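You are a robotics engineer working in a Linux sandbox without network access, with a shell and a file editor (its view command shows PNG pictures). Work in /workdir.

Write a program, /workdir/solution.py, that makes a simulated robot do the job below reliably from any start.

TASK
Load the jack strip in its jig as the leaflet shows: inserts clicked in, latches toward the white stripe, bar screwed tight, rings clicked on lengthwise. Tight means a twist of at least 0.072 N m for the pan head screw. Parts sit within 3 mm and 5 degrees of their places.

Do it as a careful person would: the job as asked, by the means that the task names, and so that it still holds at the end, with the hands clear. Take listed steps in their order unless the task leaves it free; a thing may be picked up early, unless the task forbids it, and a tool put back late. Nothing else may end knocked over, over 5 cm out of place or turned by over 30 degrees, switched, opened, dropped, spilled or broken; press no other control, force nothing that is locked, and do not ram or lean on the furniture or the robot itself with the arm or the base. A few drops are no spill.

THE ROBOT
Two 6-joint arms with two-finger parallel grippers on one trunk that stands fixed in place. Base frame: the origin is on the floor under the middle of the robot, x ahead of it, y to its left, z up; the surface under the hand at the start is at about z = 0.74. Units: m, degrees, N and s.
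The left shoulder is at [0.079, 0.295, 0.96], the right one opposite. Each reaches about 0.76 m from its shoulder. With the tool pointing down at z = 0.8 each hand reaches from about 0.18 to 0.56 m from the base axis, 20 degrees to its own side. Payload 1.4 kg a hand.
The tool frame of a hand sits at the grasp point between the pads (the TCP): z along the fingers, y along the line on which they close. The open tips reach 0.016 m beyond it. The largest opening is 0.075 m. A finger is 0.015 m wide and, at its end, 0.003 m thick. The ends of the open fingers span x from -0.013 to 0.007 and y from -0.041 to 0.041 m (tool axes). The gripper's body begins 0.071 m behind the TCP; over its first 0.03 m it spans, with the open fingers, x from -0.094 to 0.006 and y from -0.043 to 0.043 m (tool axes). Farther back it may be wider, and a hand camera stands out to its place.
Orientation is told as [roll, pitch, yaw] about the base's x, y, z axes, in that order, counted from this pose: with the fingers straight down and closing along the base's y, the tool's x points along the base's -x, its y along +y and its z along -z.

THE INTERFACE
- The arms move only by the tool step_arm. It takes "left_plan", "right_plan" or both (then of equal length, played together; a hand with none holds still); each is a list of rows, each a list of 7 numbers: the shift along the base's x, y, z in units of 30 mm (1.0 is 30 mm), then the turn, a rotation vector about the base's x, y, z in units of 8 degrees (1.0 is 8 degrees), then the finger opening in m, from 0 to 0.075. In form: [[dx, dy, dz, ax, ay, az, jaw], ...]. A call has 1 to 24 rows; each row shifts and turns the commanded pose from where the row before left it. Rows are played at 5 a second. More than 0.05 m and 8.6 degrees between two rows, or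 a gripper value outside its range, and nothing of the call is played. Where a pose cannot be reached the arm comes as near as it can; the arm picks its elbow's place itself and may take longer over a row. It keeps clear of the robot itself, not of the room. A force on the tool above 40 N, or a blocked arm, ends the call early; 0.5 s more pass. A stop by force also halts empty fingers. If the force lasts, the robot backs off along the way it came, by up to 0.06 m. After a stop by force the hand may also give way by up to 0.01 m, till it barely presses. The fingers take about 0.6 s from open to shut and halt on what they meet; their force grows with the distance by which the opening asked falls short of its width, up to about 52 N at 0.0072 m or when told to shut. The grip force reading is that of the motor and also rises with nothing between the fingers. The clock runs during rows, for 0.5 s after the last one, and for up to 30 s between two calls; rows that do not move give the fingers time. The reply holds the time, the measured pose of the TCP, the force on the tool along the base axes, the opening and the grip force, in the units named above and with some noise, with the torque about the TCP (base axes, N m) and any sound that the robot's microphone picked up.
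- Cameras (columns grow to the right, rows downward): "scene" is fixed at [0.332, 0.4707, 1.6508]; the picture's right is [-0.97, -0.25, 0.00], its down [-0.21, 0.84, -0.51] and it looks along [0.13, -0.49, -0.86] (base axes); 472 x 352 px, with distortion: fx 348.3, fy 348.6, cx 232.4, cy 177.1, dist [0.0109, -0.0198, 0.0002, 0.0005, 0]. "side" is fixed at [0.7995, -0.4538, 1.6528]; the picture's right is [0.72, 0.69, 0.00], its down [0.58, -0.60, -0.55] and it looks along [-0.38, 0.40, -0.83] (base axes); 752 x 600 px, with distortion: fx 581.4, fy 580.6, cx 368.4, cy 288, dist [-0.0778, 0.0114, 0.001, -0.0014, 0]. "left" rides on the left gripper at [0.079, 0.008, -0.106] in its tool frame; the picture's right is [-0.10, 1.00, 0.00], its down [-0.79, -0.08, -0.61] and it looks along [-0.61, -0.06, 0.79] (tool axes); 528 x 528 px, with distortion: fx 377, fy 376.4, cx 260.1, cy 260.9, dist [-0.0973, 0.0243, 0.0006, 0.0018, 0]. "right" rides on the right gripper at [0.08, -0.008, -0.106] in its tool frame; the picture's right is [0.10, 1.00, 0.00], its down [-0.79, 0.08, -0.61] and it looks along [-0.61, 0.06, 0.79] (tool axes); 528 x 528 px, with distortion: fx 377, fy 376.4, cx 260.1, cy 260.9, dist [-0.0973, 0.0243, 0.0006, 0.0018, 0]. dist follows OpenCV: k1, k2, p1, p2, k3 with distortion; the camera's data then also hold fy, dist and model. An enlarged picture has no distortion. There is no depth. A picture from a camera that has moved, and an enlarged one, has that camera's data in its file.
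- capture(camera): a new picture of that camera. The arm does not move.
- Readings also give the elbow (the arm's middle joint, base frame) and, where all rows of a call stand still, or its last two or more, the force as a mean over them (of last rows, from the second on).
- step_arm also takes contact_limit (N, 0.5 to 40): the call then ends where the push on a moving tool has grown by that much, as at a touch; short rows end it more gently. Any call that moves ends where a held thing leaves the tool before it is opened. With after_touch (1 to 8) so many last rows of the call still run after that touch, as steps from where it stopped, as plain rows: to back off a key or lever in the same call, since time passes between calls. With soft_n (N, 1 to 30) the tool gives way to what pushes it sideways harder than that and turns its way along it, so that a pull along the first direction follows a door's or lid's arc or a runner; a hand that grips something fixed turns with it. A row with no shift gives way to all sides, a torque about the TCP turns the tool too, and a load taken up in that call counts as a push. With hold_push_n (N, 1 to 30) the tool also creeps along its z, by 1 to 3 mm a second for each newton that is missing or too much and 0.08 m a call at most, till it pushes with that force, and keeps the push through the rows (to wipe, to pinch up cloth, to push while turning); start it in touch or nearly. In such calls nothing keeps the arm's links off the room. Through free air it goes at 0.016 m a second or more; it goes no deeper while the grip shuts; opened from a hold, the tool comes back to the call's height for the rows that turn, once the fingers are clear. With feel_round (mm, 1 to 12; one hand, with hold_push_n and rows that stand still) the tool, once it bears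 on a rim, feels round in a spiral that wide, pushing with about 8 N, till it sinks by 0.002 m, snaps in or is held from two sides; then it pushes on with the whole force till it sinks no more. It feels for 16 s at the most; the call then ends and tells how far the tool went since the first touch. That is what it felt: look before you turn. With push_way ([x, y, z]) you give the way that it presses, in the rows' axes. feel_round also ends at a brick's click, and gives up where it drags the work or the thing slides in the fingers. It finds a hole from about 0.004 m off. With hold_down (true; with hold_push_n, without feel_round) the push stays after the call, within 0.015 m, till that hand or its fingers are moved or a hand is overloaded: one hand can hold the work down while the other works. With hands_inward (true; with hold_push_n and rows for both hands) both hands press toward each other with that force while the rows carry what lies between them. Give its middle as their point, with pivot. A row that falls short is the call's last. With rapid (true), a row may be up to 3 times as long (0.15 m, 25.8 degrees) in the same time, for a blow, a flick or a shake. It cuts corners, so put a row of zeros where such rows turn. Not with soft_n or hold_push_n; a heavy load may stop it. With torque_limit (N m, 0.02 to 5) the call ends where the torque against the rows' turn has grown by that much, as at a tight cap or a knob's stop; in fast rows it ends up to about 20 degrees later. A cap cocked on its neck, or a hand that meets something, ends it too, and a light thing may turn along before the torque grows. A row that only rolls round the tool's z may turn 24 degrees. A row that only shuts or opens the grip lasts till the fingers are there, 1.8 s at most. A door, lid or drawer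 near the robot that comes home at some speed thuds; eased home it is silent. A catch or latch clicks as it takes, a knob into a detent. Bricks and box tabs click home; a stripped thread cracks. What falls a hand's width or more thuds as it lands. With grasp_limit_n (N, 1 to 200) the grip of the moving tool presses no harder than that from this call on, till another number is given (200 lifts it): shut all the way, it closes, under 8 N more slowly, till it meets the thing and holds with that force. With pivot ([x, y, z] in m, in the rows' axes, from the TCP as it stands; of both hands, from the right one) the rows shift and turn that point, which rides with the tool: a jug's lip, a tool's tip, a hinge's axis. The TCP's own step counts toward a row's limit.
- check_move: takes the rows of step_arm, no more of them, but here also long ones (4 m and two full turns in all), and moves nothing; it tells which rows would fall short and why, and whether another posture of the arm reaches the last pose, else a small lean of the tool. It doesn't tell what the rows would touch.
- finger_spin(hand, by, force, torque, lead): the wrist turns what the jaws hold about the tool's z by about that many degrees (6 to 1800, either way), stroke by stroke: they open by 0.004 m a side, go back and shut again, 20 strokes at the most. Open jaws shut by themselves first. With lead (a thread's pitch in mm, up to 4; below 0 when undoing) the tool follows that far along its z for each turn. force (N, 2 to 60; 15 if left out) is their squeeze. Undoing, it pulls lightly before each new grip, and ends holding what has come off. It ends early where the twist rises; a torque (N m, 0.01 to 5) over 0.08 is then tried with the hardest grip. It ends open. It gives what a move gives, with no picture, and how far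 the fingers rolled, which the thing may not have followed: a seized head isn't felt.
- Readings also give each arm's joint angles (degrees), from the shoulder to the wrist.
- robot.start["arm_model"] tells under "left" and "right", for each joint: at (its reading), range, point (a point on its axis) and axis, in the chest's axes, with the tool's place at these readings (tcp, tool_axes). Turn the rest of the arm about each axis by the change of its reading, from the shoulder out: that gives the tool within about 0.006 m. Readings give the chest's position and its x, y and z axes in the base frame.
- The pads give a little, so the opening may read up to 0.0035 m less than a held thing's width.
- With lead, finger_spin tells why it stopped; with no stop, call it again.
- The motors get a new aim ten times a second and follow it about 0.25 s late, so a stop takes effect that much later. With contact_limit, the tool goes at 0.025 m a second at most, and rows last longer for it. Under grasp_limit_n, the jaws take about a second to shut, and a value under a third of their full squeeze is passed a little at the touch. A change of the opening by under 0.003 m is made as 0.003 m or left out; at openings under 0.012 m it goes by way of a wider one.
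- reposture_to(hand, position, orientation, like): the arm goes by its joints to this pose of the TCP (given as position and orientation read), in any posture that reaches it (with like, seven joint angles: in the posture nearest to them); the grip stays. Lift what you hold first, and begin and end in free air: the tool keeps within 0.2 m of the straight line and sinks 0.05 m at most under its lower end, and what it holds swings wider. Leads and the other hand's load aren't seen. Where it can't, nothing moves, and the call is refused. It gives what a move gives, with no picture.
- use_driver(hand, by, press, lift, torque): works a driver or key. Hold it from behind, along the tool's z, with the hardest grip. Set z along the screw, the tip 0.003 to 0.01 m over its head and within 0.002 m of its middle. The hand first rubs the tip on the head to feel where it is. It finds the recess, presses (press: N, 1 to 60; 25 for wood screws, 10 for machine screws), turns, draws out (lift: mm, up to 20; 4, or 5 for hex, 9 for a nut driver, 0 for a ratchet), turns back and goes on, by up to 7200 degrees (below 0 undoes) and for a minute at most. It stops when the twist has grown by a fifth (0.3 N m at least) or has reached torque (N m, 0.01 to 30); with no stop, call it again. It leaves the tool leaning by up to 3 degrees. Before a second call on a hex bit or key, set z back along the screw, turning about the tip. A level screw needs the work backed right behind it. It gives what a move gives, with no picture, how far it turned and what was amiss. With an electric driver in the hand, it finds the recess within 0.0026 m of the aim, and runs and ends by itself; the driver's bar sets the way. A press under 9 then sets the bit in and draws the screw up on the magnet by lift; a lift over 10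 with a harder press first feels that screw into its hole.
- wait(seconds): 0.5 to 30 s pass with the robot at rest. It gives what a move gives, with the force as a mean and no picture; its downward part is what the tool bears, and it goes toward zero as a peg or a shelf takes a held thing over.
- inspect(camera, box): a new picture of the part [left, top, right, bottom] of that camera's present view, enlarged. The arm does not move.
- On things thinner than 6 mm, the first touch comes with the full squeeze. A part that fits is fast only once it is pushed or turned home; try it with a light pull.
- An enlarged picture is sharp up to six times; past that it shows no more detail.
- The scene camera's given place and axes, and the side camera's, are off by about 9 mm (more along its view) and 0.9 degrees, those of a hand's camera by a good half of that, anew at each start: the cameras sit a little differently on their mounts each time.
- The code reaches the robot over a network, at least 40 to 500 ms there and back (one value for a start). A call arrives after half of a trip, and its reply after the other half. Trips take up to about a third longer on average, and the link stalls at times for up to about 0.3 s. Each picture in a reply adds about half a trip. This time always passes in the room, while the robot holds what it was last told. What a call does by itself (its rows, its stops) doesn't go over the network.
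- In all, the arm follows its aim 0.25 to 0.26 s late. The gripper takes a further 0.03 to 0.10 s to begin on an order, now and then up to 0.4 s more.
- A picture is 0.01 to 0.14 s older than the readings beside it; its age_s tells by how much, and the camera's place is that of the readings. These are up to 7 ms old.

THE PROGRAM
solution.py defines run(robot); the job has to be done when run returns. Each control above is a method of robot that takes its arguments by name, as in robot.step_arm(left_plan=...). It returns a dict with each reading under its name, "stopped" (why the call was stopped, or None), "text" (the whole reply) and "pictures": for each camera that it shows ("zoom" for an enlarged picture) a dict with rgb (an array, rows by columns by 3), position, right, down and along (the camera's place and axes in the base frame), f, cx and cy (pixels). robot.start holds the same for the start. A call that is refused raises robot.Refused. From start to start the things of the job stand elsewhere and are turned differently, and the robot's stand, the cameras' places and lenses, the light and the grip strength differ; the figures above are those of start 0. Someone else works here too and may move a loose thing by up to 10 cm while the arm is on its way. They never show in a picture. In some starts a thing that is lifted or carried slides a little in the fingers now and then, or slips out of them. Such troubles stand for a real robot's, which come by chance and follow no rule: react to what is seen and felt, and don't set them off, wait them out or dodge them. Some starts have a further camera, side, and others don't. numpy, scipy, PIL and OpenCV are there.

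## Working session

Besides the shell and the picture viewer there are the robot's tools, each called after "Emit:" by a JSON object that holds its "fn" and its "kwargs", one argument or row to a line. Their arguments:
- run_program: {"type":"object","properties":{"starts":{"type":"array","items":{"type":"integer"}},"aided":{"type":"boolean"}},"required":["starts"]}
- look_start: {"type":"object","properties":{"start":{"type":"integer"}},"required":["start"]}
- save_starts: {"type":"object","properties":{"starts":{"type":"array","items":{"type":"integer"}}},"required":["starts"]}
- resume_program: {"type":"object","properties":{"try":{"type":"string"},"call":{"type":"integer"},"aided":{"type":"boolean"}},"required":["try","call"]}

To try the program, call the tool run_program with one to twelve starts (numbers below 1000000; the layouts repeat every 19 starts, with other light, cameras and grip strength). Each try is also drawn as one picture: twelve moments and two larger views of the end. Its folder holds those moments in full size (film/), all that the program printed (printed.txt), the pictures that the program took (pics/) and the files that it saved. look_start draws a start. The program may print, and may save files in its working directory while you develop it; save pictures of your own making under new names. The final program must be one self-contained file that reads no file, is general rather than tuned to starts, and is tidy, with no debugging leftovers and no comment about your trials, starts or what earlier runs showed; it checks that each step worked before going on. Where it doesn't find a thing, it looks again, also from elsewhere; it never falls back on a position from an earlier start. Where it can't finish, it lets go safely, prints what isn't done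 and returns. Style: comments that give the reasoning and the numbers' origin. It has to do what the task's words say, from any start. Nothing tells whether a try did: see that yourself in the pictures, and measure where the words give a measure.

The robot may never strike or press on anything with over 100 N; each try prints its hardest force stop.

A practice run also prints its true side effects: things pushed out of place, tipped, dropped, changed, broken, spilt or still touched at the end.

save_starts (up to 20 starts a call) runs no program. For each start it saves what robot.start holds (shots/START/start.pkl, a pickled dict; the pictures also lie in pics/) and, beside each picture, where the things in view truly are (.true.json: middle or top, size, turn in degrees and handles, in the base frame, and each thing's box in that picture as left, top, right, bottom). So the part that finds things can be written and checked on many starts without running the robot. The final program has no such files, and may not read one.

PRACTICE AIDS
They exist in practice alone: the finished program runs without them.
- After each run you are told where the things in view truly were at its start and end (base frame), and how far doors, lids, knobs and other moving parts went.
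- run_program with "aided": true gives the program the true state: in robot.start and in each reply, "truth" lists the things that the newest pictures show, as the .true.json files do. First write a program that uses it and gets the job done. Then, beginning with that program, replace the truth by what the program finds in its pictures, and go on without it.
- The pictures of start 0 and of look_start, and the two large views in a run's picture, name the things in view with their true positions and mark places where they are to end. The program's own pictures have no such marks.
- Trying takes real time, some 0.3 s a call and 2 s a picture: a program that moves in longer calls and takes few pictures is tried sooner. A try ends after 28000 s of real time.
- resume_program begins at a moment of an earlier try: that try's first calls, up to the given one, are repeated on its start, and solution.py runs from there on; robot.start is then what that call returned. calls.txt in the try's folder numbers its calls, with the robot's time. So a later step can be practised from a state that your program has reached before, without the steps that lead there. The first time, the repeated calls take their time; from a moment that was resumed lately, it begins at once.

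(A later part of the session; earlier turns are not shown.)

View /workdir/pics/m.png

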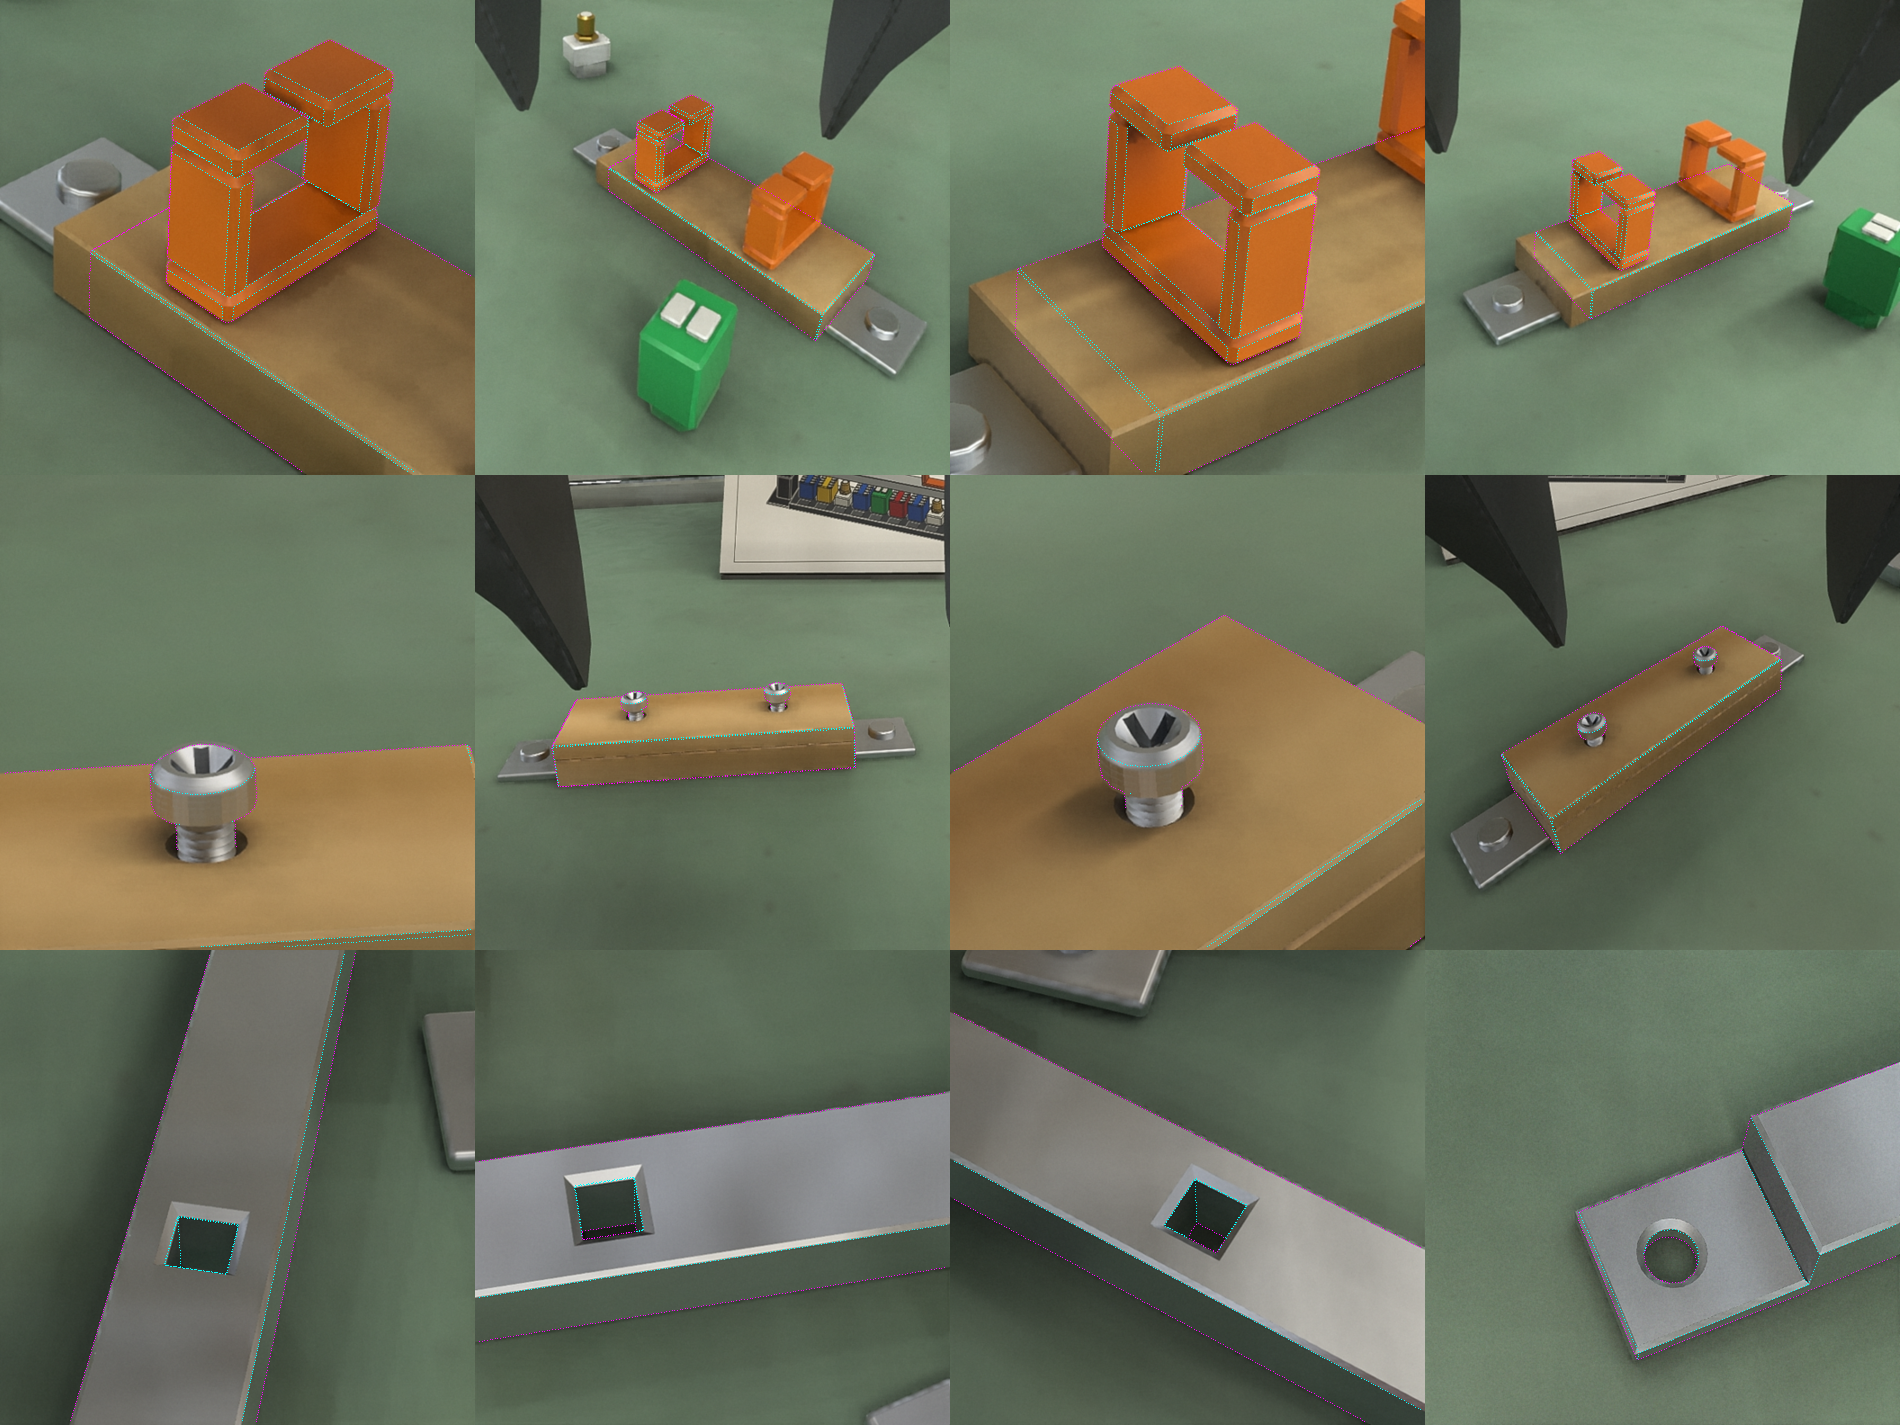

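```bash
cd /workdir && ls -la . src dev runs && cat src/*.py
```

```text
.:
total 52
drwxr-xr-x  8 agent agent 4096 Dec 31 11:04 .
drwxr-xr-x 22 root  root  4096 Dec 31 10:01 ..
drwxr-xr-x  2 agent agent 4096 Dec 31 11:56 dev
-rw-r--r--  1 agent agent  843 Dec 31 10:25 mont.py
drwxr-xr-x  2 agent agent 4096 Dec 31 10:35 pics
drwxr-xr-x  8 agent agent 4096 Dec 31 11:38 runs
drwxr-xr-x 21 agent agent 4096 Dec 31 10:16 shots
-rw-r--r--  1 agent agent 6976 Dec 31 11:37 solution.py
drwxr-xr-x  2 agent agent 4096 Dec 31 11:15 src
drwxr-xr-x  3 agent agent 4096 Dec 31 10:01 start0
-rw-r--r--  1 agent agent  506 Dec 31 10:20 tr.py

dev:
total 22256
drwxr-xr-x 2 agent agent     4096 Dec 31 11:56 .
drwxr-xr-x 8 agent agent     4096 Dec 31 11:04 ..
-rw-r--r-- 1 agent agent  5065037 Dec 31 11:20 ba1.pkl
-rw-r--r-- 1 agent agent     2245 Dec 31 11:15 ba1.py
-rw-r--r-- 1 agent agent  5042289 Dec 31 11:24 ba2.pkl
-rw-r--r-- 1 agent agent     2250 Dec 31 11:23 ba2.py
-rw-r--r-- 1 agent agent     1179 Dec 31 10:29 e1.py
-rw-r--r-- 1 agent agent     1868 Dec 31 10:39 e2.py
-rw-r--r-- 1 agent agent     1589 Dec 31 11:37 e3.py
-rw-r--r-- 1 agent agent     1644 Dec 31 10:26 kin.py
-rw-r--r-- 1 agent agent     3743 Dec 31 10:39 lib0.py
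-rw-r--r-- 1 agent agent     1676 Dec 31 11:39 mfin.py
-rw-r--r-- 1 agent agent     1187 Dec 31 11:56 mfin2.py
-rw-r--r-- 1 agent agent     2473 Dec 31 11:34 mins.py
-rw-r--r-- 1 agent agent     2265 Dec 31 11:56 mrest.py
-rw-r--r-- 1 agent agent     2761 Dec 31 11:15 mstrip.py
-rw-r--r-- 1 agent agent      565 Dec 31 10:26 reach.py
-rw-r--r-- 1 agent agent     1127 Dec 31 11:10 tex.py
-rw-r--r-- 1 agent agent 12600128 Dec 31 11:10 tex0.npy
-rw-r--r-- 1 agent agent     4872 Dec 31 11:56 vis.py

runs:
total 32
drwxr-xr-x 8 agent agent 4096 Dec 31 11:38 .
drwxr-xr-x 8 agent agent 4096 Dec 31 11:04 ..
drwxr-xr-x 4 agent agent 4096 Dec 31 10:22 002_start0
drwxr-xr-x 4 agent agent 4096 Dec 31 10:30 003_start0
drwxr-xr-x 4 agent agent 4096 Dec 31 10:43 004_start1
drwxr-xr-x 4 agent agent 4096 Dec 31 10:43 004_start2
drwxr-xr-x 4 agent agent 4096 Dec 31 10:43 004_start3
drwxr-xr-x 4 agent agent 4096 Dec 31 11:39 005_start5

src:
total 36
drwxr-xr-x 2 agent agent 4096 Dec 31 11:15 .
drwxr-xr-x 8 agent agent 4096 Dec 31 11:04 ..
-rw-r--r-- 1 agent agent  131 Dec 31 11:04 00_head.py
-rw-r--r-- 1 agent agent 1762 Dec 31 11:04 10_geometry.py
-rw-r--r-- 1 agent agent 6132 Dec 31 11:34 20_shapes.py
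-rw-r--r-- 1 agent agent 8853 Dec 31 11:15 40_vision.py
import itertools

import cv2
import numpy as np
from scipy.spatial import ConvexHull
from scipy.spatial.transform import Rotation

# ---------------------------------------------------------------------------
# Poses (4 x 4 matrices, metres)
# ---------------------------------------------------------------------------

MM = 0.001
X, Y, Z = np.eye(3)
FINGERS_DOWN = np.diag([-1.0, 1.0, -1.0])   # tool axes at orientation [0, 0, 0]


def unit(v):
    return v / np.maximum(np.linalg.norm(v, axis=-1, keepdims=True), 1e-12)


def turn(vector):
    """Rotation matrix of a rotation vector."""
    return cv2.Rodrigues(np.asarray(vector, float))[0]


def turn_vector(matrix):
    return Rotation.from_matrix(matrix).as_rotvec()


def pose(rotation=None, position=(0, 0, 0)):
    out = np.eye(4)
    if rotation is not None:
        out[:3, :3] = rotation
    out[:3, 3] = position
    return out


def shift(x=0.0, y=0.0, z=0.0):
    return pose(None, (x, y, z))


def spin(axis, degrees):
    return pose(turn(np.radians(degrees) * np.asarray(axis)))


def inverse(frame):
    return pose(frame[:3, :3].T, -frame[:3, :3].T @ frame[:3, 3])


def carry(frame, points):
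    return np.asarray(points) @ frame[:3, :3].T + frame[:3, 3]


def gap(goal, frame):
    """Shift and rotation vector, in the outer axes, that take frame to goal."""
    return np.r_[goal[:3, 3] - frame[:3, 3], turn_vector(goal[:3, :3] @ frame[:3, :3].T)]


def stepped(frame, step):
    """The opposite of gap: frame after such a shift and rotation."""
    return pose(turn(step[3:]) @ frame[:3, :3], frame[:3, 3] + step[:3])


def angle_between(a, b):
    return np.degrees(np.arccos(np.clip(unit(a) @ unit(b), -1, 1)))


def spread(mm, degrees):
    """Standard deviations of a pose; each part is one number or one for each axis."""
    return np.r_[np.broadcast_to(mm, 3) * MM, np.radians(np.broadcast_to(degrees, 3))]


# ---------------------------------------------------------------------------
# Shapes: unions of convex pieces, given in millimetres
# ---------------------------------------------------------------------------

# Typical colours. They only tell which way the colour should change across an
# edge, so another light or colour cast does no harm.
COLOURS = {
    "table": (105, 135, 105), "black": (55, 55, 58), "white": (215, 215, 210),
    "wood": (185, 145, 85), "blue": (40, 85, 165), "yellow": (190, 160, 30),
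    "red": (160, 35, 35), "green": (30, 130, 60), "brass": (165, 130, 45),
    "steel": (160, 160, 165), "orange": (215, 100, 35), "hole": (20, 20, 20),
    "unknown": (110, 110, 110),
}
PAINTS = list(COLOURS)


class Piece:
    """The convex hull of some points, of one colour."""

    def __init__(self, points, paint, edges=True):
        points = np.asarray(points, float) * MM
        hull = ConvexHull(points)
        self.paint = PAINTS.index(paint)
        self.points = points[hull.vertices]
        self.planes = np.unique(hull.equations.round(7), axis=0)
        self.middle = (points.min(0) + points.max(0)) / 2
        self.radius = np.linalg.norm(points - self.middle, axis=1).max()
        # The hull comes in triangles: only sides between different planes are edges.
        self.edges = [points[np.delete(triangle, corner)]
                      for face, triangle in enumerate(hull.simplices)
                      for corner, other in enumerate(hull.neighbors[face])
                      if edges and other > face
                      and hull.equations[face, :3] @ hull.equations[other, :3] < 0.9999]

    def cast(self, origin, rays):
        slope = rays @ self.planes[:, :3].T + 1e-15
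        reach = -(self.planes[:, :3] @ origin + self.planes[:, 3]) / slope
        entries = np.where(slope < 0, reach, -np.inf)
        entry = entries.max(1)
        hit = (entry > 0) & (entry < np.where(slope > 0, reach, np.inf).min(1))
        return np.where(hit, entry, np.inf), self.planes[entries.argmax(1), :3]


class Lettering:
    """White print on the plane z = 0, from a mask whose rows run along x and columns along y."""

    def __init__(self, mask, corner, step):
        self.paint = PAINTS.index("white")
        self.mask, self.corner, self.step = mask, np.array(corner) * MM, step * MM
        self.height = 0.02 * MM   # just above what it is printed on
        self.edges = []
        for contour in cv2.findContours(mask, cv2.RETR_LIST, cv2.CHAIN_APPROX_NONE)[0]:
            flat = cv2.approxPolyDP(contour, 0.1 / step, True)[:, 0, ::-1] * self.step + self.corner
            loop = np.c_[flat, np.full(len(flat), self.height)]
            self.edges += list(np.stack([loop, np.roll(loop, 1, 0)], 1))
        self.points = np.vstack(self.edges)
        self.middle = self.points.mean(0)
        self.radius = np.linalg.norm(self.points - self.middle, axis=1).max()

    def cast(self, origin, rays):
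        reach = (self.height - origin[2]) / (rays[:, 2] + 1e-15)
        cells = ((origin[:2] + reach[:, None] * rays[:, :2] - self.corner) / self.step).round()
        cells = np.clip(cells, 0, np.array(self.mask.shape) - 1).astype(int)
        hit = (reach > 0) & (self.mask[cells[:, 0], cells[:, 1]] > 0)
        return np.where(hit, reach, np.inf), np.tile(Z, (len(rays), 1))


class Shape:
    def __init__(self, pieces):
        self.pieces = pieces
        self.edges = np.array([edge for piece in pieces for edge in piece.edges])
        self.points = np.vstack([piece.points for piece in pieces])
        self.middles = np.array([piece.middle for piece in pieces])
        self.radii = np.array([piece.radius for piece in pieces])

    def cast(self, origin, rays):
        """Distance, paint and face normal where unit rays first meet the shape."""
        distance = np.full(len(rays), np.inf)
        paint = np.zeros(len(rays), int)
        normal = np.zeros((len(rays), 3))
        to_middles = self.middles - origin
        # Only the rays through a piece's bounding ball need the full test.
        passing = (to_middles @ rays.T) ** 2 > ((to_middles ** 2).sum(1) - self.radii ** 2)[:, None]
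        for index in np.flatnonzero(passing.any(1)):
            near = np.flatnonzero(passing[index])
            reach, facing = self.pieces[index].cast(origin, rays[near])
            first = reach < distance[near]
            distance[near[first]], normal[near[first]] = reach[first], facing[first]
            paint[near[first]] = self.pieces[index].paint
        return distance, paint, normal


def block(xs, ys, zs, bevel=0.0):
    """Corner points of a box whose edges are bevelled."""
    corners = np.array(list(itertools.product(xs, ys, zs)), float)
    inward = np.sign(corners.mean(0) - corners) * bevel
    return np.vstack([corners + inward * (1 - axis) for axis in np.eye(3)])


def prism(outline, zs):
    return [(x, y, z) for x, y in outline for z in zs]


def lathe(profile, sides=16, at=(0, 0), phase=0.0):
    """Points of a turned part; profile lists (radius, z)."""
    angles = 2 * np.pi * (np.arange(sides) + phase) / sides
    return [(at[0] + r * np.cos(a), at[1] + r * np.sin(a), z) for r, z in profile for a in angles]


def pierced(xs, ys, at, profile, paint, sides=16, phase=0.0):
    """A plate round a hole, as convex sectors; profile lists the hole's (radius, z)."""
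    heights = [min(z for _, z in profile), max(z for _, z in profile)]
    low, high = np.array([min(xs), min(ys)]) - at, np.array([max(xs), max(ys)]) - at
    corners = np.array(list(itertools.product(xs, ys))) - np.array(at, float)
    pieces = []
    for k in range(sides):
        angles = 2 * np.pi * (np.array([k, k + 1]) + phase) / sides
        ways = np.c_[np.cos(angles), np.sin(angles)] + 1e-12
        rim = [way * np.where(way > 0, high / way, low / way).min() for way in ways]
        rim += [c for c in corners if (np.arctan2(c[1], c[0]) - angles[0]) % (2 * np.pi) < 2 * np.pi / sides]
        wall = [(*(at + r * way), z) for way in ways for r, z in profile]
        pieces.append(Piece(wall + prism(np.add(rim, at), heights), paint))
    return pieces


# ---------------------------------------------------------------------------
# Fitting shapes to pictures by their edges
# ---------------------------------------------------------------------------

def tones(rgb):
    """Log brightness and two log colour ratios: differences in them survive a change of light."""
    r, g, b = np.moveaxis(np.log(np.asarray(rgb, np.float32) + 20), -1, 0)   # 20 tames dark grain
    return np.stack([(r + g + b) / 3, r - g, (r + g) / 2 - b], -1).astype(np.float32)


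PAINT_TONES = tones(list(COLOURS.values()))


class Picture:
    """A picture without distortion. All that it is asked about is in its camera's frame."""

    def __init__(self, data):
        self.rgb = data["rgb"]
        self.f = data["f"]
        self.centre = np.array([data["cx"], data["cy"]])
        self.size = np.array(self.rgb.shape[1::-1])
        self.tones = tones(cv2.GaussianBlur(self.rgb.astype(np.float32), (0, 0), 0.7))

    def pixels(self, points):
        return points[..., :2] / np.maximum(points[..., 2:], 1e-3) * self.f + self.centre

    def rays(self, pixels):
        flat = (np.asarray(pixels, float) - self.centre) / self.f
        return unit(np.concatenate([flat, np.ones_like(flat[..., :1])], -1))

    def sample(self, pixels):
        return cv2.remap(self.tones, pixels.astype(np.float32), None, cv2.INTER_LINEAR,
                         borderMode=cv2.BORDER_REPLICATE)


def cast_all(things, rays):
    """Distance, paint, normal and index of the first of (shape, frame) things that rays meet."""
    distance, paint = np.full(len(rays), 9.0), np.zeros(len(rays), int)
    normal, owner = np.zeros((len(rays), 3)), np.full(len(rays), -1)
    for index, (shape, frame) in enumerate(things):
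        d, p, n = shape.cast(inverse(frame)[:3, 3], rays @ frame[:3, :3])
        first = d < distance
        distance[first], paint[first], normal[first], owner[first] = d[first], p[first], n[first], index
    return distance, paint, normal, owner


class Outline:
    """Points on those edges of a shape that a picture should show, given what else is in view."""

    def __init__(self, picture, shape, frame, others=(), spacing=5.0):
        ends = picture.pixels(carry(frame, shape.edges))
        counts = np.minimum(np.linalg.norm(ends[:, 1] - ends[:, 0], axis=1) / spacing + 0.6, 600).astype(int)
        edge = np.repeat(np.arange(len(counts)), counts)
        share = (np.arange(len(edge)) - (np.cumsum(counts) - counts)[edge] + 0.5) / counts[edge]
        points = shape.edges[edge, 0] + share[:, None] * (shape.edges[edge, 1] - shape.edges[edge, 0])
        seen = carry(frame, points)
        pixels = picture.pixels(seen)
        inside = (pixels > 3).all(1) & (pixels < picture.size - 4).all(1) & (seen[:, 2] > 0.03)
        edge, points, seen, pixels = edge[inside], points[inside], seen[inside], pixels[inside]
        ahead = seen + 1e-4 * unit(shape.edges[edge, 1] - shape.edges[edge, 0]) @ frame[:3, :3].T
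        across = unit(picture.pixels(ahead) - pixels)[:, ::-1] * (1, -1)
        # One ray at the point tells whether it is hidden, one to each side what meets there.
        rays = picture.rays(np.vstack([pixels, pixels - 0.4 * across, pixels + 0.4 * across]))
        distance, paint, normal, _ = cast_all([(shape, frame), *others], rays)
        distance, paint, normal = distance.reshape(3, -1), paint.reshape(3, -1), normal.reshape(3, -1, 3)
        border = paint[1] != paint[2]
        crease = (normal[1] * normal[2]).sum(1) < 0.8
        keep = (distance[0] > np.linalg.norm(seen, axis=1) - 0.1 * MM) & (border | crease)
        keep &= (paint != PAINTS.index("unknown")).all(0)
        self.points, self.pixels, self.across = points[keep], pixels[keep], across[keep]
        self.border = border[keep]
        self.edge = edge[keep]  #DEV
        self.change = unit(PAINT_TONES[paint[2, keep]] - PAINT_TONES[paint[1, keep]])

    def evidence(self, slopes):
        """From 0 to 1: how much colour slopes across the outline (points x places x 3) look like it."""
        strength = np.linalg.norm(slopes, axis=-1)
        agreement = np.einsum("npc,nc->np", slopes, self.change) / (strength + 1e-6)
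        # A crease shows only as the light happens to fall, so it counts less than a change of colour.
        weight = np.where(self.border[:, None], np.clip(0.25 + 1.25 * agreement, 0, 1),
                          0.5 * (slopes[..., 0] / (strength + 1e-6)) ** 2)
        return weight * strength / (strength + 0.12)

    def profiles(self, picture, reach):
        """Offsets in pixels across the outline, and the evidence for an edge at each."""
        offsets = np.arange(-reach - 1, reach + 1.01, 0.5)
        line = self.pixels[:, None] + offsets[:, None] * self.across[:, None]
        along = (self.across[:, ::-1] * (1, -1))[:, None]
        values = sum(picture.sample(line + k * along) for k in (-1.5, 0, 1.5)) / 3
        slopes = values[:, 4:] - values[:, :-4]
        # Only the crest of a slope is an edge: without this a strong edge would be several pixels wide.
        strength = np.linalg.norm(slopes, axis=-1)
        crest = strength / (cv2.dilate(strength, np.ones((1, 7), np.uint8)) + 1e-6)
        return offsets[2:-2], self.evidence(slopes) * crest ** 6


class Fit:
    """The frame near a guess at which a shape's edges lie on those of a picture.

    loose holds the guess's standard deviations along and about the shape's own axes.
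    score is the mean evidence on the colour borders, weight the inverse covariance that
    the picture alone gives, in the same axes as loose.
    """

    def __init__(self, picture, shape, guess, loose, others=(), reaches=(10, 4), start=None):
        self.frame = guess if start is None else start
        self.score, self.count, self.weight = 0.0, 0, np.zeros((6, 6))
        for reach in reaches:
            self.outline = Outline(picture, shape, self.frame, others)
            if self.outline.border.sum() < 8:
                self.score = 0.0
                return
            self._settle(picture, guess, np.diag(1 / loose ** 2), reach)

    def _settle(self, picture, guess, prior, reach):
        outline = self.outline
        offsets, evidence = outline.profiles(picture, reach)
        # Each point is drawn to the edges near it; "near" narrows from round to round.
        for width in np.geomspace(reach / 2, 0.7, 12):
            seen = carry(self.frame, outline.points)
            now = ((picture.pixels(seen) - outline.pixels) * outline.across).sum(1)
            nearness = np.exp(-0.5 * ((offsets - now[:, None]) / width) ** 2)
            pull = evidence ** 2 * nearness
            total = pull.sum(1) + 1e-9
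            miss = pull @ offsets / total - now
            trust = total / (total + 0.3)
            slope = np.c_[outline.across, -(outline.across * seen[:, :2]).sum(1) / seen[:, 2]]
            slope = slope * (picture.f / seen[:, 2:]) @ self.frame[:3, :3]
            jacobian = np.c_[slope, np.cross(outline.points, slope)]
            # Neighbouring points err together, so each counts as if it were good to 3 widths only.
            weighted = jacobian.T * trust / (3 * width) ** 2
            self.weight = weighted @ jacobian
            home = gap(inverse(self.frame) @ guess, np.eye(4))
            step = np.linalg.solve(self.weight + prior, weighted @ miss + prior @ home)
            self.frame = self.frame @ stepped(np.eye(4), step)
        self.support = (evidence * np.exp(-0.5 * ((offsets - now[:, None]) / 1.2) ** 2)).max(1)
        self.score = self.support[outline.border].mean()
        self.count = int(outline.border.sum())


def slide(picture, shape, guess, reach, others=()):
    """The guess moved across the line of sight, by up to reach pixels, to where it matches best."""
    outline = Outline(picture, shape, guess, others, spacing=8.0)
    chosen = np.flatnonzero(outline.border)
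    if len(chosen) < 8:
        return guess, 0.0
    chosen = chosen[np.linspace(0, len(chosen) - 1, min(len(chosen), 250)).astype(int)]
    outline.border, outline.change = outline.border[chosen], outline.change[chosen]
    stride = max(1.5, reach / 16)
    steps = np.arange(-(reach // stride), reach // stride + 1) * stride
    moves = np.array(list(itertools.product(steps, steps)))
    soft = cv2.GaussianBlur(picture.tones, (0, 0), 0.5 * stride)
    places = outline.pixels[chosen, None] + moves
    side = stride * outline.across[chosen, None]
    before, after = (cv2.remap(soft, (places + k * side).astype(np.float32), None, cv2.INTER_LINEAR,
                               borderMode=cv2.BORDER_REPLICATE) for k in (-1, 1))
    scores = outline.evidence(after - before).mean(0)
    middle = outline.pixels[chosen].mean(0)
    old, new = picture.rays([middle, middle + moves[scores.argmax()]])
    return pose(turn(np.cross(old, new))) @ guess, scores.max()
```

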